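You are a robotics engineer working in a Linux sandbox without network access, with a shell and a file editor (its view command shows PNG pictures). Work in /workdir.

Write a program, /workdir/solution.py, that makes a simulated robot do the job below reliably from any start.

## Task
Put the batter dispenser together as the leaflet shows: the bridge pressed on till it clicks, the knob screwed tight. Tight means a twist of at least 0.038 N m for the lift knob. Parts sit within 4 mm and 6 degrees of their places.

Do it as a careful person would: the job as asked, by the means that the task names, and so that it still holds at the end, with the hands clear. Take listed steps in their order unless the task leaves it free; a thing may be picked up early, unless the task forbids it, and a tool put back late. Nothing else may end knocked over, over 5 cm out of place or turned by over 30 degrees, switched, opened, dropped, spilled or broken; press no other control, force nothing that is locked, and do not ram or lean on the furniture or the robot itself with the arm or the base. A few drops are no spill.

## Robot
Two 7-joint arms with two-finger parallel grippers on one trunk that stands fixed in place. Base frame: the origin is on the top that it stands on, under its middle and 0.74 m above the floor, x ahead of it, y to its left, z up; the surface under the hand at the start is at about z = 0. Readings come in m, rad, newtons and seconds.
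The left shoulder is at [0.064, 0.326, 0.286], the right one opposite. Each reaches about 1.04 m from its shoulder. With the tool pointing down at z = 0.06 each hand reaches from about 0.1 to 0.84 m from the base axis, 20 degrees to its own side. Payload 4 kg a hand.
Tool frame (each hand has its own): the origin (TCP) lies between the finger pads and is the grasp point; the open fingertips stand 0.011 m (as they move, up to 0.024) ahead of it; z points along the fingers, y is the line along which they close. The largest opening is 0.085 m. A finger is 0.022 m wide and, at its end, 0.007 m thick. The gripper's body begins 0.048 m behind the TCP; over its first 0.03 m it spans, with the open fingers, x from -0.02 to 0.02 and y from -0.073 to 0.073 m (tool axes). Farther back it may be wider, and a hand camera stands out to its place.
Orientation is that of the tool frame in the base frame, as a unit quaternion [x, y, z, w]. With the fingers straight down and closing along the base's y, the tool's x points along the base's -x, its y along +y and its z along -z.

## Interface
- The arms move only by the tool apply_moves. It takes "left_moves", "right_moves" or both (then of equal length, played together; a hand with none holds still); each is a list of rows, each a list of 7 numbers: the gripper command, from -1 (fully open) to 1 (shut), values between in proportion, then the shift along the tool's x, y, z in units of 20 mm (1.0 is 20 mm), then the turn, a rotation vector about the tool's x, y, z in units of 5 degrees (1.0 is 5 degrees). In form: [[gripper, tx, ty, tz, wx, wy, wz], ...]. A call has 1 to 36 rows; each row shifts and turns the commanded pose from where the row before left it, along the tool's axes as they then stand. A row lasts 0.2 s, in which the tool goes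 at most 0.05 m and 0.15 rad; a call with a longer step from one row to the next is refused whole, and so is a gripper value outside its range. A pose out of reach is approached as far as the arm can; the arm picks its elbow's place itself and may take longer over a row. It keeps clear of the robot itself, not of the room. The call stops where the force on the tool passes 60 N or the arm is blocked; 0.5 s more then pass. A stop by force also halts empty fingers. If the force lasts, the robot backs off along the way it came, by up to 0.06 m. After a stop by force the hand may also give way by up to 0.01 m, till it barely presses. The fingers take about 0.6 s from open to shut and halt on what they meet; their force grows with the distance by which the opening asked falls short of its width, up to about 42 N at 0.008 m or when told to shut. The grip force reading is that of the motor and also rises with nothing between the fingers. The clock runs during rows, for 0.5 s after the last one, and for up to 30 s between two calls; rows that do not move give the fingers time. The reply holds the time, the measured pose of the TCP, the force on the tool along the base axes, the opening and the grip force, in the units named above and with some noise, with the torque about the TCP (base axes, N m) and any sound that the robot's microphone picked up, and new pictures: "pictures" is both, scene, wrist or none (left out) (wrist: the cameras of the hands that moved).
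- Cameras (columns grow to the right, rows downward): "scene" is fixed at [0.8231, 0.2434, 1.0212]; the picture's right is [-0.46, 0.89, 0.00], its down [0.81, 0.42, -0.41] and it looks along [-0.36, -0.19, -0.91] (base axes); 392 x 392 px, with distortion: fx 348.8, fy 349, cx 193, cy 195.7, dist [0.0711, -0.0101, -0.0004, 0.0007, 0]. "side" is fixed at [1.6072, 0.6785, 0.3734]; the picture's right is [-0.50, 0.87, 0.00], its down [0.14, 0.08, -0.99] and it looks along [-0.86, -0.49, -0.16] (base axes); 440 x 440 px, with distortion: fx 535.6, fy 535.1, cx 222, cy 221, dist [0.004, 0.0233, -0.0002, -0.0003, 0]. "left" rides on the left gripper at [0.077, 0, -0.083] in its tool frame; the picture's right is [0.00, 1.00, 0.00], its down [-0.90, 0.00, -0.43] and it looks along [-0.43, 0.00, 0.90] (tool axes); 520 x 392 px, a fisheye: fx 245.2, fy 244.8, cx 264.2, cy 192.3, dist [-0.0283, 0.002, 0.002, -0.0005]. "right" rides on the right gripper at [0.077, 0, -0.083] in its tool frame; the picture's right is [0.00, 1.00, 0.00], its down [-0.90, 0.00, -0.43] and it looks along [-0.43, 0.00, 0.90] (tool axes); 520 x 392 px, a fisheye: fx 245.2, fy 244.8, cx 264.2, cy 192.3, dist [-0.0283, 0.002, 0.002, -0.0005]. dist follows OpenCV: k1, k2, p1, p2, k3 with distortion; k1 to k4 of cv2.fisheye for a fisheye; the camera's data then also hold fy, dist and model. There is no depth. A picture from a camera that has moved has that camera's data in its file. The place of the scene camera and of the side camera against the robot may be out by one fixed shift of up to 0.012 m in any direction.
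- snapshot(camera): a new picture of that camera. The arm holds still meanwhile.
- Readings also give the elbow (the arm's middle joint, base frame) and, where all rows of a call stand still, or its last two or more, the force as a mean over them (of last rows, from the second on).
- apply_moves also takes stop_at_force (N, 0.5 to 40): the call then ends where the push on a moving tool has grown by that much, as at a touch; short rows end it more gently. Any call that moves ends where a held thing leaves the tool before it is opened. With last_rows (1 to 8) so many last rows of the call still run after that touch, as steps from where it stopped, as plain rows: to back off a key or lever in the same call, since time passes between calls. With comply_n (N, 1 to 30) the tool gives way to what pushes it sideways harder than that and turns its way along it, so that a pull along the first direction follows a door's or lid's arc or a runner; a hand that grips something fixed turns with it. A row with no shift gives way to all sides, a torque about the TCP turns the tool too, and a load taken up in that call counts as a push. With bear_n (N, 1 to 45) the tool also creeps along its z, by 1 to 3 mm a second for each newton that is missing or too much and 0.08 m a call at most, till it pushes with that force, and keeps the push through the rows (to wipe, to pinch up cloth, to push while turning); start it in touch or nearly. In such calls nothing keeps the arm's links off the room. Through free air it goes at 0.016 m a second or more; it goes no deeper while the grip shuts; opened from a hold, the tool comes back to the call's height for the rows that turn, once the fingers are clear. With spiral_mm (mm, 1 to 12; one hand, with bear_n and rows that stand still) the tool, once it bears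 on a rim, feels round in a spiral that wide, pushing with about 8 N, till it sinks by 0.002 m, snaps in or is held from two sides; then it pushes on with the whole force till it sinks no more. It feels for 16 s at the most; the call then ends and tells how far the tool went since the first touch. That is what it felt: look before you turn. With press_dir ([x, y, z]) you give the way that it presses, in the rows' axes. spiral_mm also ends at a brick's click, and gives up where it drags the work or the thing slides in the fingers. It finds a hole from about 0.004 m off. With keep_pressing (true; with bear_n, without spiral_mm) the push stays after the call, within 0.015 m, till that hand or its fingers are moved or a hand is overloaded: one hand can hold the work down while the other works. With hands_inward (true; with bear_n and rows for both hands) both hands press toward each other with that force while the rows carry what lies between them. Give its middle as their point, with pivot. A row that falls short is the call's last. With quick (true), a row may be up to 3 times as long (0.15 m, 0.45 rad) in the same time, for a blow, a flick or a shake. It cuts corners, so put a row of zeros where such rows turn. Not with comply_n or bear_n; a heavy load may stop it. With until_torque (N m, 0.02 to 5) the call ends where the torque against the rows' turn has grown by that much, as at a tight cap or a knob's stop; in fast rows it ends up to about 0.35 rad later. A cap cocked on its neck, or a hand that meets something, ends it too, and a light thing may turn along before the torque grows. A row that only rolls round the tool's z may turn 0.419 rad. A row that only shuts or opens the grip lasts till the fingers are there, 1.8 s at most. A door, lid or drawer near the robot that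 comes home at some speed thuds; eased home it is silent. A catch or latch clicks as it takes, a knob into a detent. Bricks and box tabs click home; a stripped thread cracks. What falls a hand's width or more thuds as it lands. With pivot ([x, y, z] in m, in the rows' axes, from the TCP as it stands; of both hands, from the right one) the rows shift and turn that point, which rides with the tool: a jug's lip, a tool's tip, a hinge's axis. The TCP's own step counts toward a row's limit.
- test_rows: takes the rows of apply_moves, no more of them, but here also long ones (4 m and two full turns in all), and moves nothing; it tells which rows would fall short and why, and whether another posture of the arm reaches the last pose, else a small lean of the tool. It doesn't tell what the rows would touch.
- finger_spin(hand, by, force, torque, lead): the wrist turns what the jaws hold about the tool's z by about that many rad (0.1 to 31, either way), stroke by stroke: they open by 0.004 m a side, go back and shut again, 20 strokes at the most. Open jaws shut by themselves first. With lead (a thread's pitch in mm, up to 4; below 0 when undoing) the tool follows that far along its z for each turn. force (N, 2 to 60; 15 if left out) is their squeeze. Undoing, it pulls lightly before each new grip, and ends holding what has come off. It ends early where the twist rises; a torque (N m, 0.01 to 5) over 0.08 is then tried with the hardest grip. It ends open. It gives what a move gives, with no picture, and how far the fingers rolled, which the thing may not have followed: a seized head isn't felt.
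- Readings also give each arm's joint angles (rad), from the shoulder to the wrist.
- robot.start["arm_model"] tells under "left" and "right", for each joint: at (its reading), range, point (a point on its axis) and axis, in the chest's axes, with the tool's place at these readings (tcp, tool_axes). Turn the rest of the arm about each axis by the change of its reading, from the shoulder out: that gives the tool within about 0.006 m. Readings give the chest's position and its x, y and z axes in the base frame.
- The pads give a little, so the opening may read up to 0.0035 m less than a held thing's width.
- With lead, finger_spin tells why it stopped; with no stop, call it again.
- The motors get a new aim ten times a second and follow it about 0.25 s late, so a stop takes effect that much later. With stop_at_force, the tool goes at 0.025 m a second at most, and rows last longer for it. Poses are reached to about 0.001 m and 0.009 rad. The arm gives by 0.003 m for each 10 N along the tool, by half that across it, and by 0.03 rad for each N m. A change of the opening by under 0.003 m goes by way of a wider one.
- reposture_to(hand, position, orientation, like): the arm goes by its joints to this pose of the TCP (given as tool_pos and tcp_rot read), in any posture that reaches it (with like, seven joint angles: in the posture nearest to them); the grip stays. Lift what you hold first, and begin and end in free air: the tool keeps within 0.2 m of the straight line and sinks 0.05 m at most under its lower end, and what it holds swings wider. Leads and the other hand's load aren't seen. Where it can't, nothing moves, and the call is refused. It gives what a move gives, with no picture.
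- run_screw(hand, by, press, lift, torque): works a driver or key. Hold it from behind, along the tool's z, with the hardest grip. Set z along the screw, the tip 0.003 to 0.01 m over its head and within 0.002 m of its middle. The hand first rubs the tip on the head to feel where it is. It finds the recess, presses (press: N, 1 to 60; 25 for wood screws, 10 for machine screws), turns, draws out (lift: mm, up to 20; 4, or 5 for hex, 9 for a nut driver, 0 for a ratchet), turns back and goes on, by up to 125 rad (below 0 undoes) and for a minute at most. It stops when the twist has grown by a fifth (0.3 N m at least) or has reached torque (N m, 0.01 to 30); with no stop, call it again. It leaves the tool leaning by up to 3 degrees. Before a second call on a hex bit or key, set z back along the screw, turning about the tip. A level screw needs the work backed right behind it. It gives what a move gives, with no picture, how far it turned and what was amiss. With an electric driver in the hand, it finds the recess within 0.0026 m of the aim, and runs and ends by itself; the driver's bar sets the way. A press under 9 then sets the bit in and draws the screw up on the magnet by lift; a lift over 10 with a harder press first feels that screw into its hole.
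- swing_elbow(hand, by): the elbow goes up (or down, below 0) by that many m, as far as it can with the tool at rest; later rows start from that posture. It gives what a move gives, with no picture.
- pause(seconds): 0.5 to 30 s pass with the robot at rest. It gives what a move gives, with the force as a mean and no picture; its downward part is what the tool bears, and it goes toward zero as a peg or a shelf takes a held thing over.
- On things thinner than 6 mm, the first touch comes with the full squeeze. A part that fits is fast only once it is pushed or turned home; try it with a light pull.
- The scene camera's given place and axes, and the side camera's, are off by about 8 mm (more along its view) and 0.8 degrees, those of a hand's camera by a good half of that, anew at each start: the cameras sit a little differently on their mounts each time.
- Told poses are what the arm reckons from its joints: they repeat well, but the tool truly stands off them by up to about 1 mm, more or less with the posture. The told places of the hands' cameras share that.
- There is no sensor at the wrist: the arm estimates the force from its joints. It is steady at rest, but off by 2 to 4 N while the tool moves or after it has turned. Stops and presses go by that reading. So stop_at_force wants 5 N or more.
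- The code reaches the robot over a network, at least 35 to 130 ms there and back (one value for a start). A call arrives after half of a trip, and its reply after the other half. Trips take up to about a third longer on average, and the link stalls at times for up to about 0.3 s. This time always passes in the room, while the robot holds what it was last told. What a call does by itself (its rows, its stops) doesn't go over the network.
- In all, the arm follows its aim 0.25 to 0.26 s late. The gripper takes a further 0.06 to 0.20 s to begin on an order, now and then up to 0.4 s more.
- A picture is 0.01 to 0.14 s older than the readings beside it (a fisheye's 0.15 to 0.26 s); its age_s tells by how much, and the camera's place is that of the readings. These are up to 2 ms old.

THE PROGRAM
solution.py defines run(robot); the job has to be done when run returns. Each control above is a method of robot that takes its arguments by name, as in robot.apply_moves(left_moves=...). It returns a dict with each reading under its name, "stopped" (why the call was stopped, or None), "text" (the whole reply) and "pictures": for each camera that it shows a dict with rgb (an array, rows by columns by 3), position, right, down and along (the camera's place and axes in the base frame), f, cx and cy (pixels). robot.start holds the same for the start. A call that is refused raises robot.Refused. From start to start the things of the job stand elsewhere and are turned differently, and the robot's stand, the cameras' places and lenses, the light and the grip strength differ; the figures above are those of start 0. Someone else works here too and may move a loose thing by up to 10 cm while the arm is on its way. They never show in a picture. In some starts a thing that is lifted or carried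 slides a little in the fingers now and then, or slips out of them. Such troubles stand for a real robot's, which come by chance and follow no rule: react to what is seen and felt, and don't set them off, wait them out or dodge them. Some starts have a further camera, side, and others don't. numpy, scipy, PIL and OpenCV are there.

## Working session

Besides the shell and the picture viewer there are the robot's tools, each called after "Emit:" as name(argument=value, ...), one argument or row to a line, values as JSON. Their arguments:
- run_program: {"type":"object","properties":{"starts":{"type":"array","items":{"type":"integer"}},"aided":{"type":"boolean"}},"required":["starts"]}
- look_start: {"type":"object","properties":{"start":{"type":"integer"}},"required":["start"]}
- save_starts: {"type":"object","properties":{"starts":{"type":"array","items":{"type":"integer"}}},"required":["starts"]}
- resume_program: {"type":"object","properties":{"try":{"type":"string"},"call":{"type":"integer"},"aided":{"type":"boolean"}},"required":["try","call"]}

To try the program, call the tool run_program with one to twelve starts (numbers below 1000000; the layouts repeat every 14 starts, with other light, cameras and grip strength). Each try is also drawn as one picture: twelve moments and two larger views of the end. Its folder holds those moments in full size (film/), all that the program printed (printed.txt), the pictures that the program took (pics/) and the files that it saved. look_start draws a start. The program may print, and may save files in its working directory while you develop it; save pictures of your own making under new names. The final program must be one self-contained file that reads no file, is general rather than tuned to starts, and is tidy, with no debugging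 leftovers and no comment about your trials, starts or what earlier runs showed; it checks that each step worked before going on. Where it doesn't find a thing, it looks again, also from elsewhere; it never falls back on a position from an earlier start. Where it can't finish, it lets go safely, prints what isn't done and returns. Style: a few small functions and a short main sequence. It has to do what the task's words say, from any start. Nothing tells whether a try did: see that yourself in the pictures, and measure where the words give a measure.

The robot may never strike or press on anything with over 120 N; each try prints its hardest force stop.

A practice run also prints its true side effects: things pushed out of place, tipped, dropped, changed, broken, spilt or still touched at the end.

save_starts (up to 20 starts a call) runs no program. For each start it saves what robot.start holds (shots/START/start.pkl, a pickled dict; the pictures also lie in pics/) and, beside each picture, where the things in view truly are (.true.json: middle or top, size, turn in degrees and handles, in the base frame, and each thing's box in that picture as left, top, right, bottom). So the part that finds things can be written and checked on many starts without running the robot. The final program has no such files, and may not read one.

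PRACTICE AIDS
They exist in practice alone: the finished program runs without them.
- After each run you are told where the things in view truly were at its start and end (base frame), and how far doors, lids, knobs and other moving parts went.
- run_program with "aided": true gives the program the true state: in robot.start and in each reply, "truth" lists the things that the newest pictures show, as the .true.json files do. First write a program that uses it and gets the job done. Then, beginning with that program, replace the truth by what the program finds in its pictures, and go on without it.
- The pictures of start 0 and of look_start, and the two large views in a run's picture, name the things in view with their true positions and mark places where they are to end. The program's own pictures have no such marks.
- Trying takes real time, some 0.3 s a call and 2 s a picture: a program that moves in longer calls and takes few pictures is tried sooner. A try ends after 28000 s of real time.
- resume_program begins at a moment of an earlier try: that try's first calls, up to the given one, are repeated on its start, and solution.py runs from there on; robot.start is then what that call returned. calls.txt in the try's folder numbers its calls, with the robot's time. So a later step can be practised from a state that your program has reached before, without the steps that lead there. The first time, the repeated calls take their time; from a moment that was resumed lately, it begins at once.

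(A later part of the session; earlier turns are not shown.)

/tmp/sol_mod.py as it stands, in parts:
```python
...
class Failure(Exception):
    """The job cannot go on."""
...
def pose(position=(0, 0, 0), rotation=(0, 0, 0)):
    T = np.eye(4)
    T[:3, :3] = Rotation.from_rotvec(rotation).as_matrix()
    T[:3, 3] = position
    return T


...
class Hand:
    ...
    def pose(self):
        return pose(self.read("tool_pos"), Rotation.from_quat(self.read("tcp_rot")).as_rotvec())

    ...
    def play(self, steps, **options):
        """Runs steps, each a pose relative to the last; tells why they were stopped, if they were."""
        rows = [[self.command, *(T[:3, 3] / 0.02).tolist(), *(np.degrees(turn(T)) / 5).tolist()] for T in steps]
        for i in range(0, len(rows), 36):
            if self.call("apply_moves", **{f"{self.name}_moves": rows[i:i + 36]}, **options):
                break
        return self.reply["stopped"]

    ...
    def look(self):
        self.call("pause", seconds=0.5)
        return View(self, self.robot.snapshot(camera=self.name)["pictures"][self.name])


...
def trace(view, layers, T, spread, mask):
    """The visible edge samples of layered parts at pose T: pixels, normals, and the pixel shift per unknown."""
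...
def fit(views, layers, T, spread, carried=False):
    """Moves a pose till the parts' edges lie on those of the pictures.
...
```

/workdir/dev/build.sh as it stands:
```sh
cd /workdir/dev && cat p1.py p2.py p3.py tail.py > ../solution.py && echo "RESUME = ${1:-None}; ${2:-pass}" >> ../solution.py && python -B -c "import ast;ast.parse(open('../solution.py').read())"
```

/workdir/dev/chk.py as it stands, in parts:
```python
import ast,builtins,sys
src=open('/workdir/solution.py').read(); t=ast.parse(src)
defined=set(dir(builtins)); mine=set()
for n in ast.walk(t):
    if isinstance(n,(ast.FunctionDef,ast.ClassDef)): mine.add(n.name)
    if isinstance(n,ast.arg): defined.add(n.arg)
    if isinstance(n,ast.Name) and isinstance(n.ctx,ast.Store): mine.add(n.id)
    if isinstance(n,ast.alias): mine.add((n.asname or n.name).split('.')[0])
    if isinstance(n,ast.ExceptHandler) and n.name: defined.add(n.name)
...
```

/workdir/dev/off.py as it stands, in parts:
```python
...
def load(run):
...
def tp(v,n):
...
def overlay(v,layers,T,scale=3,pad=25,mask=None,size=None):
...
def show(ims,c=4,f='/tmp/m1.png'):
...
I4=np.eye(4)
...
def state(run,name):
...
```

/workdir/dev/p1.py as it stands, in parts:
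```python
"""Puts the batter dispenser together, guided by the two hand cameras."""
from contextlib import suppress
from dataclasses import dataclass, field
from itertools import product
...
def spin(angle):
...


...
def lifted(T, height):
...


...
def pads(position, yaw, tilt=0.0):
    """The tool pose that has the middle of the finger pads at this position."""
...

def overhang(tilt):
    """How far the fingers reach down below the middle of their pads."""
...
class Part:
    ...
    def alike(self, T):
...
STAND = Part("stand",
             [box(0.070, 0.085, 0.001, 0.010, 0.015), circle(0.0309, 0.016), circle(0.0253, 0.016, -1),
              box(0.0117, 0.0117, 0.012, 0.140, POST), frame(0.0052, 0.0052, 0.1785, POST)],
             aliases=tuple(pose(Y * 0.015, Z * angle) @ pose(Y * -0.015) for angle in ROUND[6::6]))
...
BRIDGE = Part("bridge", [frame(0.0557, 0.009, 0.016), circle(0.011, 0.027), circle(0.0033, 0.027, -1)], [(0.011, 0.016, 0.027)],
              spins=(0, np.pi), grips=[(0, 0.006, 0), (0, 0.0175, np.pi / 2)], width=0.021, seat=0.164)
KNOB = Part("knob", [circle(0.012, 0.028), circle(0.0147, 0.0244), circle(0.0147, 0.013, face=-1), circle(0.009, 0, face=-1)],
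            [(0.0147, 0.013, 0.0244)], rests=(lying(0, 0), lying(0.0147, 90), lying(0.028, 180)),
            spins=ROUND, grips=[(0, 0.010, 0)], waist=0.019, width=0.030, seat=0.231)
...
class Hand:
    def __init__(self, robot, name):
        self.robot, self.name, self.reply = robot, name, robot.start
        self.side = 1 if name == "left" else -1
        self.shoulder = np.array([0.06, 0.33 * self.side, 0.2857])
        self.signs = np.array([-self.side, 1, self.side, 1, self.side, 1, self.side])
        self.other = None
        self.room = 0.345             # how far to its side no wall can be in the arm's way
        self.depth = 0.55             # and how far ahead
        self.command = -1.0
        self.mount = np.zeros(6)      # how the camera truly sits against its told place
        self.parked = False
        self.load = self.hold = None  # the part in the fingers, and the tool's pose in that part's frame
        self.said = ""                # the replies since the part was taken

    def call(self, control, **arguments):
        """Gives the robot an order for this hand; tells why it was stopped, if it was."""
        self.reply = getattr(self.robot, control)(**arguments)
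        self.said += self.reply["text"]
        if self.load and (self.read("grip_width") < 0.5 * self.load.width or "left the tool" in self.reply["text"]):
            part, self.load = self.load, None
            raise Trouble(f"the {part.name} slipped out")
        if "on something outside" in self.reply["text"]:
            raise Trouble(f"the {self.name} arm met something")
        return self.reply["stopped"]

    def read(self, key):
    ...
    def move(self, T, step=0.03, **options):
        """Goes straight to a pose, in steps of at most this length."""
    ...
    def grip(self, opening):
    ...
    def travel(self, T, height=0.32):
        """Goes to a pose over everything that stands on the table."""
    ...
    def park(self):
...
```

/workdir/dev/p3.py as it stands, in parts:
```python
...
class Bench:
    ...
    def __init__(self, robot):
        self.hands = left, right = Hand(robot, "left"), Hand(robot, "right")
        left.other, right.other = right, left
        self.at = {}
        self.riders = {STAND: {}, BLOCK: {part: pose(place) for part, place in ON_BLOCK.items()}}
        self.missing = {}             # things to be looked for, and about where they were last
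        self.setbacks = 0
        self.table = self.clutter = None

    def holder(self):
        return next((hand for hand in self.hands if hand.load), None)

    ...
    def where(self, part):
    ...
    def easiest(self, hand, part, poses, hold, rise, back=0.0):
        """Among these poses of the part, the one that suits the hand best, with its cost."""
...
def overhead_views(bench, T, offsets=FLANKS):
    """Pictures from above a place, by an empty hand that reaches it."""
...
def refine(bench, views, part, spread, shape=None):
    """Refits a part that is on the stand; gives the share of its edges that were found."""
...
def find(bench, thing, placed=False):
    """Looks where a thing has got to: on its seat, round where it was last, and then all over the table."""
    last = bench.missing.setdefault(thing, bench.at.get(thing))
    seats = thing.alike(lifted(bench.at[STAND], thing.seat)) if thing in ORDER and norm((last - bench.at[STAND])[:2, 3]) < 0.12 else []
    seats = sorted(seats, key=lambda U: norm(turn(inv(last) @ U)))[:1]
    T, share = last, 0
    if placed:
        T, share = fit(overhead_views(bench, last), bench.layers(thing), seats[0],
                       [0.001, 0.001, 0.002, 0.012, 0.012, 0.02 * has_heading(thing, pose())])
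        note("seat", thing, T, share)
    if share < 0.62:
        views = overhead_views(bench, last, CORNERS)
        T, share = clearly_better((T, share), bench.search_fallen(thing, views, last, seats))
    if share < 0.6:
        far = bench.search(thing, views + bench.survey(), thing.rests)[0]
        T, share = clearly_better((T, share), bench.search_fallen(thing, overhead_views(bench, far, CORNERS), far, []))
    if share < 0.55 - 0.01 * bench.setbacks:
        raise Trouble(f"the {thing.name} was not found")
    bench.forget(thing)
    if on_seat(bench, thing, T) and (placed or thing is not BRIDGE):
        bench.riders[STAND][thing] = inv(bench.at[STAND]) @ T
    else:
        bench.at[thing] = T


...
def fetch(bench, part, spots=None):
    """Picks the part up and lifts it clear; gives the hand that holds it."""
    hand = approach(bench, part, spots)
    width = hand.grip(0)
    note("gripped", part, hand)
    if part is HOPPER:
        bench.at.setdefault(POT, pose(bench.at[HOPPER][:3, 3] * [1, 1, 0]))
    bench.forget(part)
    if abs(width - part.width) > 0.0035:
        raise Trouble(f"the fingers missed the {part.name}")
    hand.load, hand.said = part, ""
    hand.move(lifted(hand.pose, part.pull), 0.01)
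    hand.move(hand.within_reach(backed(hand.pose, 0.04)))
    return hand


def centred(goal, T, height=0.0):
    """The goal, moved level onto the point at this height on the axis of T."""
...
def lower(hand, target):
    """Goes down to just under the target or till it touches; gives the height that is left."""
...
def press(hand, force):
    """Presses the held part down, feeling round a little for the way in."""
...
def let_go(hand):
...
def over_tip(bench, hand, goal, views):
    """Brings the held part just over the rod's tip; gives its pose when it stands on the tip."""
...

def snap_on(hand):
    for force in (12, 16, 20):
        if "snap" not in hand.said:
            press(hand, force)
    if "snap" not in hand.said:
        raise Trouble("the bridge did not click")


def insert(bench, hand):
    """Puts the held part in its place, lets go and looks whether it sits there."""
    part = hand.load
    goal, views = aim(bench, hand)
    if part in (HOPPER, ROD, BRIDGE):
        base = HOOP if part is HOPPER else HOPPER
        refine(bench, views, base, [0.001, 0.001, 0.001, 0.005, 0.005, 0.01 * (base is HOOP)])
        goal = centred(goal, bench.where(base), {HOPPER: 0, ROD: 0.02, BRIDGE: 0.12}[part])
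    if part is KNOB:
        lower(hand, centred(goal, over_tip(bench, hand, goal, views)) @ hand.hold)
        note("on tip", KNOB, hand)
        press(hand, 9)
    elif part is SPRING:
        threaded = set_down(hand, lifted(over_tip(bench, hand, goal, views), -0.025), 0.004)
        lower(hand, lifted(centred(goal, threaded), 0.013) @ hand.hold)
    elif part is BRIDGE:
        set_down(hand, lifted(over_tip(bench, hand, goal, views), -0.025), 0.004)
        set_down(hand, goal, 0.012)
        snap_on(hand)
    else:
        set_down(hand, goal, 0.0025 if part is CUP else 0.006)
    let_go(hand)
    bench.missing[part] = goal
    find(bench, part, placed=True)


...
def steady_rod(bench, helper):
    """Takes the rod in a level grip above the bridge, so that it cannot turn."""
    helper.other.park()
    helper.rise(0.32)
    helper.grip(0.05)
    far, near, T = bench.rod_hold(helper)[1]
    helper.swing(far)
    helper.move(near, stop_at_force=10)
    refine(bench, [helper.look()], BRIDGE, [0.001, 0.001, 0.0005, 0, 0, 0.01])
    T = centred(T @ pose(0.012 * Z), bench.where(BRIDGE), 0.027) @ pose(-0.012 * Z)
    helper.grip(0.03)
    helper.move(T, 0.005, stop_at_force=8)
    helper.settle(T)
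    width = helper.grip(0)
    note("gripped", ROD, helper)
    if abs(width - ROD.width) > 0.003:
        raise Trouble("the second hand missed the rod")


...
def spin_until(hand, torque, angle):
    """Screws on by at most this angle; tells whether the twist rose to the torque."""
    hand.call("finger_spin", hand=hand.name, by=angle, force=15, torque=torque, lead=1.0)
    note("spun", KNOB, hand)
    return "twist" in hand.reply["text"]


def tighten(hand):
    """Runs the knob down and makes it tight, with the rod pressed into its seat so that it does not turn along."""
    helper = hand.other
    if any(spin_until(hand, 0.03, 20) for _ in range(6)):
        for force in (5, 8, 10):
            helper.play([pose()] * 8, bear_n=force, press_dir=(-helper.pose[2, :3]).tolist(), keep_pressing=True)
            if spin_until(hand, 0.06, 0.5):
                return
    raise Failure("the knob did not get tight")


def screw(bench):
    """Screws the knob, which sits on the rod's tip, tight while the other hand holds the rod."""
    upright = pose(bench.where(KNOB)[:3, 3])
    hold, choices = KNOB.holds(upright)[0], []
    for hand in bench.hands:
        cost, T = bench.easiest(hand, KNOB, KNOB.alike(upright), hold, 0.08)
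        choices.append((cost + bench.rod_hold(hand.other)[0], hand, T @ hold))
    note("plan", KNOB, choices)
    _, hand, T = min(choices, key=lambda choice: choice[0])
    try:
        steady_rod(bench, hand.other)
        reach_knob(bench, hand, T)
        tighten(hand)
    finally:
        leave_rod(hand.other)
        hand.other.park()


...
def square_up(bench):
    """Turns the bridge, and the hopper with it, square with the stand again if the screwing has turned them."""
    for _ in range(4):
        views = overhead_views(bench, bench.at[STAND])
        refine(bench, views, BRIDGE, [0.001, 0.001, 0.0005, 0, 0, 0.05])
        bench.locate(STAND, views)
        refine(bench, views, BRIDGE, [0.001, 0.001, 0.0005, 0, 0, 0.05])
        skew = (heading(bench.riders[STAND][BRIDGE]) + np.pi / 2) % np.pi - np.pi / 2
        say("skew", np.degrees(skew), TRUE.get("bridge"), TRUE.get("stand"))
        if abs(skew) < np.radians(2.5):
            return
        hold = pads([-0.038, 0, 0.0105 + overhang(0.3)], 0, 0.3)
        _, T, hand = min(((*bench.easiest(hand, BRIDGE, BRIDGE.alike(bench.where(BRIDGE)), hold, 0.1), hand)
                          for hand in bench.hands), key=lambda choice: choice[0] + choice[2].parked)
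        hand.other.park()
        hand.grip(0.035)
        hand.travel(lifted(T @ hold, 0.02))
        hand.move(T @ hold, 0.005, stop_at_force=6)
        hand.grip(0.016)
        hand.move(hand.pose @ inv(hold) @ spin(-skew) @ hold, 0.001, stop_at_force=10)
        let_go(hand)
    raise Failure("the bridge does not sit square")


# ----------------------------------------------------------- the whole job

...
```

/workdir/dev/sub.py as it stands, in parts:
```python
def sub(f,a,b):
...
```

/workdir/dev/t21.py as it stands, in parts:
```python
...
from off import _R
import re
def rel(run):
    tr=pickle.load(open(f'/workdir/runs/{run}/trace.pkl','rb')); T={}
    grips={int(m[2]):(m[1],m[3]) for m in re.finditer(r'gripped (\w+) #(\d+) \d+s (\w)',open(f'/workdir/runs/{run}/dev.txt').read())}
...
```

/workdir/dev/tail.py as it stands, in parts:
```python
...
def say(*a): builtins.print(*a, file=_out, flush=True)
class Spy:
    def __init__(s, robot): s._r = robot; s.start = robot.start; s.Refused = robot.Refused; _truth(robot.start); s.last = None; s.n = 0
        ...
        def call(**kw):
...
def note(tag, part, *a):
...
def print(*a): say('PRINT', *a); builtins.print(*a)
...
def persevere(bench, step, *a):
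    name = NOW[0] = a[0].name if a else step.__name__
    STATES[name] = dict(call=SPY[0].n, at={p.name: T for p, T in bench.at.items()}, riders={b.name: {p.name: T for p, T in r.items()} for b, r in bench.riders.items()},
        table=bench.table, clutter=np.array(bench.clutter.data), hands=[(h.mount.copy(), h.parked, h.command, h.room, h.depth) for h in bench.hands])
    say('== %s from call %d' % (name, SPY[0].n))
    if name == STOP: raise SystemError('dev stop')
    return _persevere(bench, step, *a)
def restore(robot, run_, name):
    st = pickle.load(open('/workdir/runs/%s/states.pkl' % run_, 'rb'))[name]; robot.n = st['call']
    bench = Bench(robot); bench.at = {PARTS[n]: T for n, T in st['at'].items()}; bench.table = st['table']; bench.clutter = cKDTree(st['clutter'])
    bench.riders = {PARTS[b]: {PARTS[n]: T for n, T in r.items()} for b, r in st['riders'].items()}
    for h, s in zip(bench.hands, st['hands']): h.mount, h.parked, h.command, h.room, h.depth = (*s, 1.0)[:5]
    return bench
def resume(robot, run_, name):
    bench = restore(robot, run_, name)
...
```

```bash
cd /workdir/dev; cat sub.py; cp p1.py p1.bak; cp p3.py p3.bak; python - <<'E'
from sub import sub
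sub('p1.py','''    def __init__(self, robot, name):
        self.robot, self.name, self.reply = robot, name, robot.start
''','''    def __init__(self, robot, name, clicks):
        self.robot, self.name, self.reply, self.clicks = robot, name, robot.start, clicks
''')
sub('p1.py','''        self.said = ""                # the replies since the part was taken
''','')
sub('p1.py','''        self.said += self.reply["text"]
''','''        self.clicks += re.findall("snap|pop", str(self.reply.get("heard")))
''')
sub('p1.py','''from contextlib import suppress
''','''import re
from contextlib import suppress
''')
sub('p3.py','''        self.hands = left, right = Hand(robot, "left"), Hand(robot, "right")
''','''        self.clicks = []              # the sounds of the bridge snapping on and popping off
        self.hands = left, right = [Hand(robot, name, self.clicks) for name in ("left", "right")]
''')
sub('p3.py','''    def holder(self):
''','''    def clicked(self):
        return self.clicks[-1:] == ["snap"]

    def holder(self):
''')
sub('p3.py','''(placed or thing is not BRIDGE)''','''(thing is not BRIDGE or bench.clicked())''')
sub('p3.py','''    hand.load, hand.said = part, ""
''','''    hand.load = part
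''')
sub('p3.py','''def snap_on(hand):
    for force in (12, 16, 20):
        if "snap" not in hand.said:
            press(hand, force)
    if "snap" not in hand.said:
''','''def snap_on(bench, hand):
    for force in (12, 16, 20):
        if not bench.clicked():
            press(hand, force)
    if not bench.clicked():
''')
sub('p3.py','''        snap_on(hand)
''','''        snap_on(bench, hand)
''')
sub('p3.py','''        lower(hand, centred(goal, over_tip(bench, hand, goal, views)) @ hand.hold)
        note("on tip", KNOB, hand)
        press(hand, 9)
''','''        if lower(hand, centred(goal, over_tip(bench, hand, goal, views)) @ hand.hold) > 0.0013:
            press(hand, 9)
        note("on tip", KNOB, hand, goal @ hand.hold)
''')
sub('tail.py',"h.room, h.depth) for h in bench.hands])","h.room, h.depth) for h in bench.hands], clicks=list(bench.clicks))")
sub('tail.py',"    return bench\n","    bench.clicks += st.get('clicks', ['snap'] * (BRIDGE in bench.riders[STAND]))\n    return bench\n")
E
cat > exp30.py <<'E'

def jt(hand, tag): say(tag, hand.read('joint angles').round(2), hand.read('elbow').round(3), hand.read('tool_pos'), hand.read('force'), hand.reply['t'], TRUE['knob']['foot_top_z'], TRUE['bridge']['yaw'])
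def exp_spin(robot):
    bench = restore(robot, '029_start40', 'screw')
    global tighten
    def tighten(hand):
        jt(hand, 'start')
        for by in (2.6, 2.6, 5.2, 5.2, 10):
            hand.move(hand.pose @ spin(-1.3 - hand.side * hand.read('joint angles')[6])); jt(hand, 'wound')
            spin_until(hand, 0.03, by); jt(hand, 'spun %s' % by)
        hand.call('swing_elbow', hand=hand.name, by=0.2); jt(hand, 'elbow')
        hand.call('swing_elbow', hand=hand.name, by=0.2); jt(hand, 'elbow')
    screw(bench)
def exp_snap(robot):
    bench = restore(robot, '029_start33', 'screw'); bench.clicks += ['pop']
    views = overhead_views(bench, bench.at[STAND])
    refine(bench, views, BRIDGE, [0.001, 0.001, 0.0005, 0, 0, 0.05])
    hold = pads([-0.038, 0, 0.0105 + overhang(0.3)], 0, 0.3)
    _, T, hand = min(((*bench.easiest(hand, BRIDGE, BRIDGE.alike(bench.where(BRIDGE)), hold, 0.1), hand)
                      for hand in bench.hands), key=lambda choice: choice[0] + choice[2].parked)
    hand.other.park(); hand.grip(0.035); hand.travel(lifted(T @ hold, 0.02)); hand.move(T @ hold, 0.005, stop_at_force=6)
    note('there', BRIDGE, hand)
    hand.grip(0); note('gripped', BRIDGE, hand); P = hand.pose
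    hand.move(lifted(P, -0.004), 0.001, stop_at_force=8); note('down', BRIDGE, hand)
    hand.move(P)
    if not bench.clicked():
        for h in (0.002, 0.004, 0.008):
            hand.move(lifted(P, h), 0.001, stop_at_force=8); note('up', BRIDGE, hand); say(TRUE['hopper'])
            hand.move(lifted(P, -0.004), 0.001, stop_at_force=8); note('down', BRIDGE, hand)
            if bench.clicked(): break
    hand.move(P)
    let_go(hand); note('end', BRIDGE, hand); say(TRUE['hopper'], TRUE['knob'])
def resume(robot, *a):
    (exp_spin if abs(TRUE['stand']['centre'][1]) > 0.15 else exp_snap)(robot)
RESUME = (1,)
E
sh build.sh; cat exp30.py >> ../solution.py
```

```text
def sub(f,a,b):
    s=open(f).read(); assert s.count(a)==1,(f,s.count(a),a); open(f,'w').write(s.replace(a,b))
```

Emit:
resume_program(
  try="029_start40",
  call=354,
  aided=true,
)

```text
start 40: the program ran to its end; ended at 944 s after 46 calls; force stops 0; side effects: none; picture: runs/030_start40/film.png
truly, at the start (base frame, m): dispenser stand middle [0.22, 0.225, 0.089], turned -93.0 degrees; drip cup middle [0.495, -0.122, 0.015], turned -38.0 degrees; hoop bracket middle [0.69, 0.136, 0.017], turned -147.0 degrees; batter hopper middle [0.733, -0.126, 0.06], turned 7.0 degrees; valve rod middle [0.314, -0.055, 0.096], turned 152.0 degrees; valve spring middle [0.277, -0.035, 0.045], turned 152.0 degrees; guide bridge middle [0.445, 0.051, 0.014], turned -155.0 degrees; lift knob middle [0.24, -0.016, 0.04], turned 152.0 degrees; parts block middle [0.277, -0.035, 0.023], turned 152.0 degrees; leaflet middle [0.51, -0.305, 0.133], turned -179.0 degrees
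truly, at the end (base frame, m): dispenser stand middle [0.22, 0.225, 0.089], turned -93.0 degrees; drip cup middle [0.205, 0.226, 0.027], turned 171.0 degrees; hoop bracket middle [0.222, 0.226, 0.156], turned -93.0 degrees; batter hopper middle [0.207, 0.226, 0.113], turned 65.0 degrees; valve rod middle [0.206, 0.227, 0.145], turned 172.0 degrees; guide bridge middle [0.206, 0.226, 0.177], turned -97.0 degrees; lift knob middle [0.205, 0.227, 0.243], turned -73.0 degrees
```

Emit:
resume_program(
  try="029_start33",
  call=363,
  aided=true,
)

```text
start 33: the program ran to its end; ended at 816 s after 18 calls; force stops 0; side effects: none; picture: runs/031_start33/film.png
truly, at the start (base frame, m): dispenser stand middle [0.225, 0.053, 0.089], turned -124.0 degrees; drip cup middle [0.172, -0.103, 0.015], turned 148.0 degrees; hoop bracket middle [0.271, 0.291, 0.017], turned -75.0 degrees; batter hopper middle [0.379, 0.492, 0.069], turned -63.0 degrees; valve rod middle [0.338, -0.162, 0.096], turned -90.0 degrees; valve spring middle [0.338, -0.204, 0.045], turned -90.0 degrees; guide bridge middle [0.476, -0.263, 0.014], turned -8.0 degrees; lift knob middle [0.337, -0.246, 0.04], turned -90.0 degrees; parts block middle [0.338, -0.204, 0.023], turned -90.0 degrees; leaflet middle [0.521, 0.053, 0.133], turned -90.0 degrees; draining pot middle [0.379, 0.492, 0.052], turned -63.0 degrees
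truly, at the end (base frame, m): dispenser stand middle [0.225, 0.053, 0.089], turned -124.0 degrees; drip cup middle [0.214, 0.061, 0.027], turned 54.0 degrees; hoop bracket middle [0.228, 0.051, 0.156], turned -124.0 degrees; batter hopper middle [0.214, 0.06, 0.113], turned -156.0 degrees; valve rod middle [0.214, 0.06, 0.145], turned -91.0 degrees; valve spring middle [0.214, 0.061, 0.153], turned -106.0 degrees; guide bridge middle [0.214, 0.061, 0.177], turned 56.0 degrees; lift knob middle [0.213, 0.061, 0.245], turned -93.0 degrees; leaflet middle [0.521, 0.053, 0.133], turned -90.0 degrees; parts block middle [0.338, -0.204, 0.023], turned -91.0 degrees
```

```bash
cd /workdir; cut -c1-250 runs/030_start40/dev.txt; echo; cut -c1-300 runs/031_start33/dev.txt
```

```text
plan knob left cost 137.8 tilt 0
refine bridge #362 v0 0.52 err(-4.1 0.1 1.0 5.4d) tilt 0.4/1
gripped rod #365 841s r [0.2098 0.2158 0.2068] F [ 1.3  1.9 -1.7] M 0.210 w 0.0056 26.2 true [0.207, 0.226, 0.145] [0.057, 0.233] 178.0 0
refine knob #370 v1 0.80 err(-0.8 0.3 0.7) tilt 0.3/0
start [ 0.46 -0.27 -0.1   2.22 -0.03  1.19  0.5 ] [-0.039  0.385  0.691] [0.2059 0.226  0.2652] [-2.4 -0.7  0.1] 857.7 [0.231, 0.259] -97.0
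wound [ 0.02 -0.3  -0.42  2.21 -0.13  1.2  -1.12] [-0.067  0.338  0.687] [0.2058 0.2261 0.2648] [-1.6 -0.9 -0.2] 861.1 [0.231, 0.259] -97.0
   #375 870s finger_spin refine knob fingers rolled: 2.601 | strokes: 2
spun knob #375 870s l [0.2075 0.2271 0.2647] F [-2.8 -0.4  1.7] M -0.030 w 0.0443 0.1 true [0.207, 0.226, 0.245] [0.231, 0.259] 15.0 0
spun 2.6 [ 0.59 -0.27 -0.01  2.22 -0.    1.19  1.25] [-0.03   0.397  0.691] [0.2075 0.2271 0.2647] [-2.8 -0.4  1.7] 869.9 [0.231, 0.259] -97.0
wound [-0.02 -0.3  -0.44  2.21 -0.13  1.2  -1.05] [-0.066  0.333  0.687] [0.2071 0.2272 0.2645] [-1.8 -0.2 -1. ] 874.5 [0.231, 0.259] -97.0
   #377 883s finger_spin spun knob fingers rolled: 2.601 | strokes: 2
spun knob #377 883s l [0.2063 0.226  0.2643] F [-4.1 -1.6  1.6] M -0.010 w 0.0443 0.1 true [0.207, 0.226, 0.244] [0.23, 0.258] -134.0 0
spun 2.6 [ 0.6  -0.27 -0.01  2.22  0.    1.19  1.29] [-0.028  0.397  0.692] [0.2063 0.226  0.2643] [-4.1 -1.6  1.6] 883.3 [0.23, 0.258] -97.0
wound [-0.02 -0.3  -0.44  2.21 -0.13  1.2  -1.05] [-0.065  0.334  0.688] [0.2065 0.2261 0.264 ] [-1.8  0.2  0.4] 888.0 [0.23, 0.258] -97.0
   #379 902s finger_spin spun knob fingers rolled: 5.201 | strokes: 2
spun knob #379 902s l [0.2072 0.2259 0.2632] F [-8.1 -7.5  5.7] M -0.260 w 0.044 0.1 true [0.207, 0.226, 0.243] [0.229, 0.257] -72.0 0
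spun 5.2 [ 2.06 -0.6   0.81  2.24  0.42  1.36  3.06] [0.176 0.532 0.636] [0.2072 0.2259 0.2632] [-8.1 -7.5  5.7] 901.5 [0.229, 0.257] -97.0
   #380 904s apply_moves spun knob left hand out of reach, approached as far as the arm can: row 8 (row 8: the arm would meet the robot's body; short by 0.0 m and 0.122 rad)
wound [ 2.84 -1.12  0.61  2.24  0.57  1.88  3.06] [0.421 0.435 0.475] [0.208  0.2257 0.2638] [-7.8 -7.3  7.4] 903.6 [0.229, 0.257] -97.0
   #381 906s finger_spin spun knob fingers rolled: 0.0 | strokes: 0 | stopped: the wrist has no room to roll
spun knob #381 906s l [0.2077 0.2259 0.264 ] F [-10.   -9.1   8.8] M -0.180 w 0.0301 27.9 true [0.208, 0.226, 0.243] [0.229, 0.257] -72.0 0
spun 5.2 [ 2.84 -1.11  0.61  2.24  0.57  1.88  3.06] [0.421 0.436 0.475] [0.2077 0.2259 0.264 ] [-10.   -9.1   8.8] 906.0 [0.229, 0.257] -97.0
   #382 907s apply_moves spun knob left hand out of reach, approached as far as the arm can: row 1 (row 1: the arm would meet the robot's body; short by 0.0 m and 0.122 rad)
wound [ 2.84 -1.12  0.61  2.24  0.57  1.88  3.06] [0.421 0.435 0.474] [0.2077 0.2259 0.2639] [-7.2 -9.2  8.3] 907.3 [0.229, 0.257] -97.0
   #383 910s finger_spin spun knob fingers rolled: 0.0 | strokes: 0 | stopped: the wrist has no room to roll
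spun knob #383 910s l [0.2073 0.2261 0.2641] F [-7.5 -7.6  9.9] M -0.150 w 0.0301 27.7 true [0.207, 0.226, 0.243] [0.229, 0.258] -72.0 0
spun 10 [ 2.84 -1.12  0.61  2.24  0.57  1.88  3.06] [0.421 0.435 0.474] [0.2073 0.2261 0.2641] [-7.5 -7.6  9.9] 909.7 [0.229, 0.258] -97.0
   #384 911s swing_elbow spun knob left hand out of reach, approached as far as the arm can: row 1
elbow [ 2.84 -1.12  0.61  2.24  0.57  1.88  3.06] [0.421 0.435 0.474] [0.2073 0.2261 0.2641] [-7.3 -7.6  9.4] 910.6 [0.229, 0.258] -97.0
   #385 912s swing_elbow spun knob left hand out of reach, approached as far as the arm can: row 1
elbow [ 2.84 -1.12  0.61  2.24  0.57  1.88  3.06] [0.421 0.435 0.474] [0.2073 0.2261 0.2641] [-7.  -7.9  9.2] 911.5 [0.229, 0.258] -97.0
   #387 914s apply_moves spun knob left hand out of reach, approached as far as the arm can: row 1 (row 1: the arm would meet the robot's body; short by 0.008 m and 0.0 rad)
   #388 914s apply_moves spun knob left hand out of reach, approached as far as the arm can: row 1 (row 1: the arm would meet the robot's body; short by 0.026 m and 0.0 rad)
   #389 915s apply_moves spun knob left hand out of reach, approached as far as the arm can: row 1 (row 1: the arm would meet the robot's body; short by 0.026 m and 0.0 rad)
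END #400 944s cpu 530 real 137 {'cpu': 530, 'reposture_to ': 33, 'reposture_to  n': 12, 'apply_moves ': 32, 'apply_moves  n': 19, 'apply_moves stop_at_force': 14, 'apply_moves stop_at_force n': 4, 'pause ': 2, 'pause  n': 2, 'snapshot ': 2, 'snapshot

refine bridge #371 v1 0.79 err(-0.2 -0.4 0.2 0.2d) tilt 0.2/1
there bridge #375 809s l [0.2373 0.0946 0.2   ] F [ 0.6 -0.1  0.4] M -0.090 w 0.0356 0.1 true [0.214, 0.061, 0.177] [0.164, 0.191] 56.0 1
   #376 810s apply_moves there bridge heard: snap
gripped bridge #376 810s l [0.2363 0.0952 0.2011] F [-1.9  1.6  1.9] M -0.220 w 0.0181 22.5 true [0.214, 0.061, 0.178] [0.164, 0.191] 56.0 1
   #377 812s apply_moves gripped bridge stopped in row 5 (left hand): the force on the tool changed by as much as was asked; the commanded pose now lies on the row's line, as far along as the tool got
down bridge #377 812s l [0.2363 0.0953 0.2008] F [-2.5  0.2  2. ] M -0.150 w 0.0181 22.7 true [0.214, 0.062, 0.177] [0.164, 0.191] 56.0 1
end bridge #381 816s l [0.2365 0.0955 0.2606] F [ 0.2  0.5 -0.9] M -0.200 w 0.0379 0.1 true [0.214, 0.061, 0.177] [0.164, 0.191] 56.0 1
{'name': 'batter hopper', 'centre': [0.214, 0.06, 0.113], 'size': [0.114, 0.114, 0.12], 'yaw': -156.0, 'tilt': 1, 'foot_top_z': [0.052, 0.174]} {'name': 'lift knob', 'centre': [0.213, 0.061, 0.245], 'size': [0.03, 0.03, 0.028], 'yaw': -93.0, 'tilt': 1, 'foot_top_z': [0.231, 0.259]}
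END #381 816s cpu 459 real 21 {'cpu': 459, 'apply_moves ': 8, 'apply_moves  n': 8, 'reposture_to ': 3, 'reposture_to  n': 2, 'apply_moves stop_at_force': 6, 'apply_moves stop_at_force n': 4, 'pause ': 1, 'pause  n': 2, 'snapshot ': 2, 'snapshot  n': 2}
```

```bash
cd /workdir; grep -h -A3 "^plan knob.*cost [0-9][0-9]" runs/02[5-9]*/dev.txt | grep "refine bridge\|gripped rod" | cut -c1-200; python - <<'E'
import pickle, numpy as np
from scipy.spatial.transform import Rotation as R
np.set_printoptions(precision=4, suppress=True, linewidth=200)
t=pickle.load(open('/workdir/runs/030_start40/trace.pkl','rb'))
for n,k,kw,r in t:
    if 358<=n<=366 and k!='snapshot': print(n,k,r['right_tool_pos'],R.from_quat(r['right_tcp_rot']).as_matrix()[:,2], r['right_force'], r['right_joint angles'])
E
cat dev/off.py; cat dev/dv
```

```text
refine bridge #474 v76 0.87 err(-1.7 -1.5 -0.8 -1.8d) tilt 0.4/1
gripped rod #477 986s l [0.4479 0.0702 0.2071] F [ 3.   2.3 -0.8] M 0.040 w 0.0057 17.7 true [0.461, 0.078, 0.145] [0.057, 0.233] -96.0 1
refine bridge #387 v64 0.85 err(-1.4 -0.9 -0.9 0.1d) tilt 0.2/1
gripped rod #392 827s l [ 0.5208 -0.0909  0.2064] F [-0.5  1.5 -0.2] M -0.400 w 0.0056 25.1 true [0.534, -0.09, 0.145] [0.057, 0.233] 176.0 1
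refine bridge #371 v60 0.85 err(1.5 1.7 -0.8 0.5d) tilt 0.2/1
gripped rod #375 814s l [0.2218 0.0734 0.207 ] F [ 0.6 -2.9  0.9] M -0.540 w 0.006 20.9 true [0.215, 0.061, 0.145] [0.057, 0.233] -91.0 0
refine bridge #393 v64 0.61 err(-1.7 0.9 -0.4 8.1d) tilt 0.5/1
gripped rod #397 846s r [ 0.252  -0.0027  0.2071] F [ 1.7 -2.4 -1. ] M 0.060 w 0.0054 37.2 true [0.247, 0.007, 0.145] [0.057, 0.233] -106.0 1
refine bridge #362 v58 0.55 err(-3.6 -0.1 0.8 5.4d) tilt 0.4/1
gripped rod #367 842s r [0.2104 0.2168 0.207 ] F [ 0.7  0.6 -2.3] M 0.130 w 0.0056 26.0 true [0.208, 0.226, 0.145] [0.057, 0.233] 178.0 0
358 reposture_to [0.6012, 0.1626, 0.3642] [ 0.3245  0.9108 -0.2552] [0.5, -1.9, -1.9] [0.435, 0.6, -0.014, 1.616, 1.278, -0.789, -0.239]
359 reposture_to [0.2621, 0.1279, 0.2673] [-0.4975  0.8674  0.0007] [-0.5, 1.8, -2.1] [0.45, 0.84, -0.051, 2.009, 1.614, -1.546, -0.297]
360 apply_moves [0.2419, 0.1634, 0.2063] [-0.4986  0.8668  0.    ] [-0.6, -0.7, 0.5] [0.531, 0.997, -0.08, 1.979, 1.529, -1.496, -0.164]
361 pause [0.2421, 0.1634, 0.2067] [-0.5041  0.8637  0.    ] [-0.8, -0.3, 0.6] [0.531, 0.997, -0.08, 1.97, 1.538, -1.497, -0.173]
363 apply_moves [0.2421, 0.1634, 0.2067] [-0.5041  0.8637  0.    ] [-0.6, -0.2, 0.5] [0.531, 0.997, -0.08, 1.97, 1.538, -1.497, -0.173]
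364 apply_moves [0.2096, 0.2159, 0.2068] [-0.4986  0.8668  0.    ] [0.9, 2.0, -1.2] [0.63, 1.005, -0.15, 1.953, 1.407, -1.414, -0.162]
365 apply_moves [0.2098, 0.2158, 0.2068] [-0.4986  0.8668  0.    ] [1.3, 1.9, -1.7] [0.63, 1.005, -0.15, 1.953, 1.407, -1.414, -0.162]
366 apply_moves [0.2099, 0.2158, 0.2068] [-0.4986  0.8668  0.    ] [1.3, 1.9, -1.7] [0.63, 1.005, -0.15, 1.953, 1.407, -1.414, -0.162]
"""offline helpers"""
import sys,pickle,glob,time,os
import numpy as np
src=''.join(open('/workdir/dev/'+f).read() for f in ('p1.py','p2.py','p3.py') if os.path.exists('/workdir/dev/'+f))
open('/tmp/sol_mod.py','w').write(src); sys.path.insert(0,'/tmp'); sys.dont_write_bytecode=True
from sol_mod import *
np.set_printoptions(precision=4,suppress=True,linewidth=170)
class _R: start={}
def load(run):
    log=pickle.load(open(glob.glob(f'/workdir/runs/{run}/log.pkl')[0],'rb'))
    hands={n:Hand(_R,n) for n in('left','right')}; V=[]
    for l in log:
        h=hands[l[1]]; h.reply=l[3]; v=View(h,l[2]); v.tag=l[0]; v.reply=l[3]; v.truth=l[4]; v.extra=l[5:] ; V.append(v)
    return hands,V
def tp(v,n):
    t=v.truth[n]
    return pose([*t['centre'][:2],t['foot_top_z'][0]],Z*np.radians(t['yaw']))@pose(Y*dict(stand=-.015,hoop=-.0175).get(n,0))
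def err(T,U,part=None):
    a=np.degrees(heading(T)-heading(U)); m=360/(len(part.spins) if part else 1)
    return '(%.1f %.1f %.1f %s)'%(*(1000*(T-U)[:3,3]),'%.1fd'%((a+m/2)%m-m/2) if m>100 else '')
def overlay(v,layers,T,scale=3,pad=25,mask=None,size=None):
    px,n,_=trace(v,layers,T,np.r_[1e-3,np.zeros(11)],v.clear if mask is None else mask)
    im=(255*(v.lens['rgb']/255)**.75).astype(np.uint8)
    if not len(px): px=np.array([[260,200.]])
    lo=np.maximum(px.min(0)-pad,0).astype(int); hi=(px.max(0)+pad).astype(int)
    if size:
        c=(lo+hi)//2; r=max(hi-lo)//2; lo=c-r; hi=c+r; scale=size/(2*r)
    M=np.array([[scale,0,(.5-lo[0])*scale-.5],[0,scale,(.5-lo[1])*scale-.5]])
    im=cv2.warpAffine(im,M,(size,size) if size else tuple(int(k) for k in (hi-lo)*scale),flags=cv2.INTER_CUBIC)
    for u in px@M[:,:2].T+M[:,2]: cv2.circle(im,(int(u[0]*16),int(u[1]*16)),18,(0,255,0),-1,cv2.LINE_AA,4)
    return im
def show(ims,c=4,f='/tmp/m1.png'):
    h=max(i.shape[0] for i in ims); w=max(i.shape[1] for i in ims)
    ims=[np.pad(i,((0,h-i.shape[0]),(0,w-i.shape[1]),(0,0))) for i in ims]
    while len(ims)%c: ims.append(ims[0]*0)
    cv2.imwrite(f,np.vstack([np.hstack(ims[i:i+c]) for i in range(0,len(ims),c)])[...,::-1])
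I4=np.eye(4)
import sol_mod
sol_mod.note=lambda *a:None
PARTS = {p.name: p for p in (POT, STAND, BLOCK, CUP, HOOP, HOPPER, ROD, SPRING, BRIDGE, KNOB)}
def state(run,name):
    st = pickle.load(open('/workdir/runs/%s/states.pkl' % run, 'rb'))[name]
    b = Bench(_R); b.at = {PARTS[n]: T for n, T in st['at'].items()}; b.table = st['table']; b.clutter = cKDTree(st['clutter'])
    b.riders = {PARTS[k]: {PARTS[n]: T for n, T in r.items()} for k, r in st['riders'].items()}
    for h, s in zip(b.hands, st['hands']): h.mount, h.parked, h.command, h.room, h.depth = (*s, 1.0)[:5]
    return b
#!/bin/sh
sed 's/stopped in row \([0-9]*\) (\([a-z]*\) hand): the force on the tool changed by as much as was asked.*/TOUCH \1/' /workdir/runs/$1/dev.txt | grep -v '^$' | grep -v '^ *[~^]*$' | uniq | cut -c1-${2:-200}
```

```bash
cd /workdir/dev; python - <<'E'
from sub import sub
sub('p3.py','''    """Screws on by at most this angle; tells whether the twist rose to the torque."""
''','''    """Winds the open hand back, and screws on by at most this angle; tells whether the twist rose to the torque."""
    hand.play([spin((-angle / 2 - hand.side * hand.read("joint angles")[6]) / 12)] * 12)
''')
sub('p3.py','''    if any(spin_until(hand, 0.03, 20) for _ in range(6)):
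''','''    if any(spin_until(hand, 0.03, 3.0) for _ in range(24)):
''')
sub('p3.py','''    refine(bench, [helper.look()], BRIDGE, [0.001, 0.001, 0.0005, 0, 0, 0.01])
''','''    refine(bench, [helper.look()], BRIDGE, [0.001, 0.001, 0.0005, 0, 0, 0.04])
''')
sub('p3.py','''    upright = pose(bench.where(KNOB)[:3, 3])
''','''    if not bench.clicked():
        square_up(bench)
    upright = pose(bench.where(KNOB)[:3, 3])
''')
sub('p3.py','''    """Turns the bridge, and the hopper with it, square with the stand again if the screwing has turned them."""
''','''    """Turns the bridge square with the stand and presses it home again, if the work on the knob has disturbed it."""
''')
sub('p3.py','''        if abs(skew) < np.radians(2.5):
''','''        if abs(skew) < np.radians(2.5) and bench.clicked():
''')
sub('p3.py','''0.001, stop_at_force=10)
        let_go(hand)
    raise Failure("the bridge does not sit square")
''','''0.001, stop_at_force=10)
        if not bench.clicked():
            lower(hand, hand.pose)
        let_go(hand)
    raise Failure("the bridge does not sit square and home")
''')
E
sed -i "s/hands={n:Hand(_R,n) for/hands={n:Hand(_R,n,[]) for/" off.py
sh build.sh "('029_start40','screw')"; python chk.py
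```

```text
undefined set() unused {'__init__', '_', '__getattr__'}
attrs? set()
```

Emit:
resume_program(
  try="029_start40",
  call=354,
  aided=true,
)

```text
start 40: the program ran to its end; ended at 1121 s after 89 calls; force stops 0; side effects: none; picture: runs/032_start40/film.png
truly, at the start (base frame, m): dispenser stand middle [0.22, 0.225, 0.089], turned -93.0 degrees; drip cup middle [0.495, -0.122, 0.015], turned -38.0 degrees; hoop bracket middle [0.69, 0.136, 0.017], turned -147.0 degrees; batter hopper middle [0.733, -0.126, 0.06], turned 7.0 degrees; valve rod middle [0.314, -0.055, 0.096], turned 152.0 degrees; valve spring middle [0.277, -0.035, 0.045], turned 152.0 degrees; guide bridge middle [0.445, 0.051, 0.014], turned -155.0 degrees; lift knob middle [0.24, -0.016, 0.04], turned 152.0 degrees; parts block middle [0.277, -0.035, 0.023], turned 152.0 degrees; leaflet middle [0.51, -0.305, 0.133], turned -179.0 degrees
truly, at the end (base frame, m): dispenser stand middle [0.22, 0.225, 0.089], turned -93.0 degrees; drip cup middle [0.205, 0.226, 0.027], turned 171.0 degrees; hoop bracket middle [0.222, 0.225, 0.156], turned -93.0 degrees; batter hopper middle [0.207, 0.226, 0.113], turned 72.0 degrees; valve rod middle [0.206, 0.226, 0.145], turned 170.0 degrees; valve spring middle [0.205, 0.226, 0.153], turned 150.0 degrees; guide bridge middle [0.205, 0.226, 0.177], turned -92.0 degrees; lift knob middle [0.205, 0.226, 0.239], turned 155.0 degrees
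```

```bash
cd /workdir; dev/dv 032_start40 220; python - <<'E'
import pickle, numpy as np
np.set_printoptions(precision=2, suppress=True, linewidth=200)
t=pickle.load(open(f'/workdir/runs/032_start40/trace.pkl','rb'))
for i,(n,k,kw,r) in enumerate(t):
    if k=='finger_spin':
        h=kw['hand']; p=t[i-1][3]
        print('  ',n,kw['by'],np.array(p[h+'_joint angles']),np.array(r[h+'_joint angles']),np.array(r[h+'_elbow']),r.get('fingers rolled'),r.get('strokes'), r['t'])
E
```

```text
== screw from call 354
plan knob left cost 137.8 tilt 0
refine bridge #362 v0 0.79 err(-4.1 -0.2 1.0 1.4d) tilt 0.4/1
gripped rod #366 842s r [0.2099 0.2153 0.207 ] F [ 1.3  1.6 -2.1] M 0.160 w 0.0056 25.9 true [0.207, 0.226, 0.145] [0.057, 0.233] 178.0 0
refine knob #371 v1 0.83 err(-1.0 0.4 0.6) tilt 0.3/0
   #375 869s finger_spin refine knob fingers rolled: 3.002 | strokes: 2
spun knob #375 869s l [0.2066 0.2257 0.2657] F [-3.   0.1  2.8] M 0.030 w 0.044 0.1 true [0.207, 0.226, 0.245] [0.231, 0.259] -9.0 0
   #377 882s finger_spin spun knob fingers rolled: 3.002 | strokes: 2
spun knob #377 882s l [0.2075 0.2262 0.2655] F [-3.2  1.2  1.9] M -0.080 w 0.0443 0.1 true [0.207, 0.226, 0.244] [0.23, 0.258] 179.0 0
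   #379 894s finger_spin spun knob fingers rolled: 3.002 | strokes: 2
spun knob #379 894s l [0.2066 0.2257 0.2652] F [-1.3  0.4  1.4] M 0.030 w 0.0443 0.1 true [0.207, 0.226, 0.244] [0.23, 0.258] 7.0 0
   #381 906s finger_spin spun knob fingers rolled: 3.002 | strokes: 2
spun knob #381 906s l [0.2064 0.226  0.2642] F [-3.9 -2.1  1.7] M -0.120 w 0.044 0.0 true [0.207, 0.226, 0.243] [0.229, 0.257] -165.0 0
   #383 918s finger_spin spun knob fingers rolled: 3.002 | strokes: 2
spun knob #383 918s l [0.2071 0.2262 0.2636] F [-2.8  1.7  2.2] M 0.040 w 0.0437 0.1 true [0.207, 0.226, 0.243] [0.229, 0.257] 22.0 0
   #385 931s finger_spin spun knob fingers rolled: 3.002 | strokes: 2
spun knob #385 931s l [0.2073 0.226  0.2637] F [-3.8  2.   2.9] M -0.070 w 0.0443 0.1 true [0.207, 0.226, 0.242] [0.228, 0.256] -150.0 0
   #387 943s finger_spin spun knob fingers rolled: 3.002 | strokes: 2
spun knob #387 943s l [0.2068 0.2252 0.2623] F [-1.5 -0.8  1.8] M -0.040 w 0.0443 0.1 true [0.207, 0.226, 0.242] [0.228, 0.256] 38.0 0
   #389 955s finger_spin spun knob fingers rolled: 3.002 | strokes: 2
spun knob #389 955s l [0.2068 0.2263 0.2621] F [-5.4 -0.7  1.5] M -0.030 w 0.044 0.2 true [0.207, 0.226, 0.241] [0.227, 0.255] -134.0 0
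   #391 967s finger_spin spun knob fingers rolled: 3.002 | strokes: 2
spun knob #391 967s l [0.2069 0.2261 0.2617] F [-2.8 -1.9  2.1] M 0.030 w 0.044 0.2 true [0.207, 0.226, 0.241] [0.227, 0.255] 54.0 0
   #393 980s finger_spin spun knob fingers rolled: 3.002 | strokes: 2
spun knob #393 980s l [0.207  0.2264 0.2608] F [-2.5 -1.1  2.8] M 0.080 w 0.0443 0.0 true [0.207, 0.226, 0.24] [0.226, 0.254] -119.0 0
   #395 992s finger_spin spun knob fingers rolled: 3.002 | strokes: 2
spun knob #395 992s l [0.2073 0.226  0.2608] F [-3.3 -1.5  1.5] M 0.040 w 0.0443 0.0 true [0.207, 0.226, 0.24] [0.226, 0.254] 70.0 0
   #397 1004s finger_spin spun knob fingers rolled: 3.002 | strokes: 2
spun knob #397 1004s l [0.2068 0.2262 0.2601] F [-2.9  0.   1.4] M -0.020 w 0.044 0.1 true [0.207, 0.226, 0.239] [0.225, 0.253] -102.0 0
   #399 1023s finger_spin spun knob fingers rolled: 1.606 | strokes: 3 | stopped: the twist at the wrist rose to the torque asked for
spun knob #399 1023s l [0.2071 0.2262 0.2602] F [-1.8  2.3  0.1] M 0.090 w 0.044 0.0 true [0.207, 0.226, 0.239] [0.225, 0.253] 160.0 0
   #402 1040s finger_spin spun knob fingers rolled: 0.017 | strokes: 2 | stopped: the twist at the wrist rose to the torque asked for
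spun knob #402 1040s l [0.2069 0.2267 0.2605] F [-1.4  1.7  1.7] M 0.130 w 0.0443 0.1 true [0.206, 0.227, 0.239] [0.225, 0.253] 148.0 1
   #407 1049s apply_moves spun knob heard: snap
== square_up from call 413
refine bridge #421 v3 0.84 err(-0.5 -0.3 0.9 0.9d) tilt 0.4/1
locate stand #421 v3 0.82 err(0.0 -1.2 0.0 0.9d) tilt 0.0/0
refine bridge #421 v3 0.78 err(-0.3 -0.2 0.9 0.6d) tilt 0.4/1
skew -5.277444523440115 {'name': 'guide bridge', 'centre': [0.206, 0.226, 0.178], 'size': [0.111, 0.021, 0.027], 'yaw': -98.0, 'tilt': 1, 'foot_top_z': [0.164, 0.191]} {'name': 'dispenser stand', 'centre': [0.22, 0.225, 
refine bridge #442 v5 0.83 err(0.5 -0.5 1.0 0.4d) tilt 0.4/1
locate stand #442 v5 0.83 err(-0.0 -0.9 0.0 0.8d) tilt 0.0/0
refine bridge #442 v5 0.83 err(0.5 -0.5 1.0 0.5d) tilt 0.4/1
skew 0.67926556981846 {'name': 'guide bridge', 'centre': [0.205, 0.226, 0.177], 'size': [0.111, 0.021, 0.027], 'yaw': -92.0, 'tilt': 1, 'foot_top_z': [0.164, 0.191]} {'name': 'dispenser stand', 'centre': [0.22, 0.225, 0.
END #443 1121s cpu 6 real 365 {'cpu': 6, 'reposture_to ': 34, 'reposture_to  n': 17, 'apply_moves ': 82, 'apply_moves  n': 36, 'apply_moves stop_at_force': 18, 'apply_moves stop_at_force n': 9, 'pause ': 3, 'pause  n': 6
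   375 3.0 [-0.03 -0.3  -0.45  2.21 -0.13  1.21 -1.3 ] [ 0.63 -0.27  0.01  2.22  0.01  1.19  1.43] [-0.03  0.4   0.69] 3.002 2 869.3
   377 3.0 [-0.89 -0.58 -0.81  2.2  -0.41  1.38 -0.63] [ 0.35 -0.27 -0.19  2.21 -0.05  1.19  1.61] [-0.05  0.37  0.69] 3.002 2 881.5
   379 3.0 [-1.1  -0.72 -0.8   2.2  -0.48  1.49 -0.51] [ 0.28 -0.27 -0.24  2.21 -0.06  1.2   1.52] [-0.05  0.37  0.69] 3.002 2 893.7
   381 3.0 [-1.1  -0.71 -0.79  2.2  -0.48  1.49 -0.53] [ 0.28 -0.28 -0.24  2.22 -0.06  1.19  1.5 ] [-0.05  0.37  0.69] 3.002 2 906.1
   383 3.0 [-1.   -0.66 -0.8   2.21 -0.45  1.44 -0.64] [ 0.32 -0.27 -0.21  2.22 -0.06  1.19  1.5 ] [-0.05  0.37  0.69] 3.002 2 918.5
   385 3.0 [-1.04 -0.68 -0.81  2.2  -0.47  1.46 -0.59] [ 0.3  -0.27 -0.22  2.22 -0.06  1.19  1.5 ] [-0.05  0.37  0.69] 3.002 2 930.7
   387 3.0 [-1.07 -0.69 -0.81  2.2  -0.47  1.47 -0.56] [ 0.29 -0.27 -0.24  2.22 -0.06  1.18  1.5 ] [-0.05  0.37  0.69] 3.002 2 942.9
   389 3.0 [-1.08 -0.7  -0.8   2.21 -0.48  1.47 -0.55] [ 0.28 -0.27 -0.24  2.22 -0.06  1.18  1.51] [-0.05  0.37  0.69] 3.002 2 955.2
   391 3.0 [-1.09 -0.7  -0.81  2.21 -0.48  1.48 -0.55] [ 0.28 -0.27 -0.25  2.22 -0.06  1.18  1.5 ] [-0.05  0.37  0.69] 3.002 2 967.4
   393 3.0 [-1.09 -0.7  -0.81  2.21 -0.48  1.48 -0.55] [ 0.29 -0.27 -0.24  2.23 -0.06  1.18  1.5 ] [-0.05  0.37  0.69] 3.002 2 979.8
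   395 3.0 [-1.09 -0.71 -0.8   2.21 -0.48  1.48 -0.55] [ 0.28 -0.27 -0.25  2.23 -0.06  1.18  1.5 ] [-0.05  0.37  0.69] 3.002 2 992.0
   397 3.0 [-0.99 -0.64 -0.81  2.21 -0.45  1.42 -0.65] [ 0.31 -0.27 -0.22  2.23 -0.05  1.17  1.49] [-0.04  0.37  0.69] 3.002 2 1004.2
   399 3.0 [-1.04 -0.67 -0.81  2.21 -0.47  1.44 -0.59] [-0.69 -0.47 -0.78  2.21 -0.33  1.29 -0.28] [-0.1   0.21  0.66] 1.606 3 1022.6
   402 0.5 [-0.68 -0.47 -0.78  2.21 -0.33  1.28 -0.26] [-0.6  -0.44 -0.75  2.21 -0.3   1.26 -0.15] [-0.09  0.23  0.67] 0.017 2 1039.8
```

```bash
cd /workdir/dev; cat > t40.py <<'E'
from off import *
b=state('029_start40','screw')
hands,V=load('032_start40')
for h,g in zip(hands.values(),b.hands): h.mount=g.mount
v=V[0]
notes=pickle.load(open('/workdir/runs/032_start40/notes.pkl','rb')) if 0 else None
T0=b.where(BRIDGE)
T,s=fit([v],[(BRIDGE,I4)],T0,[0.001,0.001,0.0005,0,0,0.04]); print(T0[:3,3],T[:3,3],s)
show([overlay(v,[(BRIDGE,I4)],T,size=600),overlay(v,[(BRIDGE,I4)],tp(v,'bridge'),size=600),cv2.resize(v.lens['rgb'],(600,452))],3)
E
python t40.py
```

```text
[0.2059 0.2256 0.1643] [0.2039 0.2256 0.165 ] 0.7976190476190477
```

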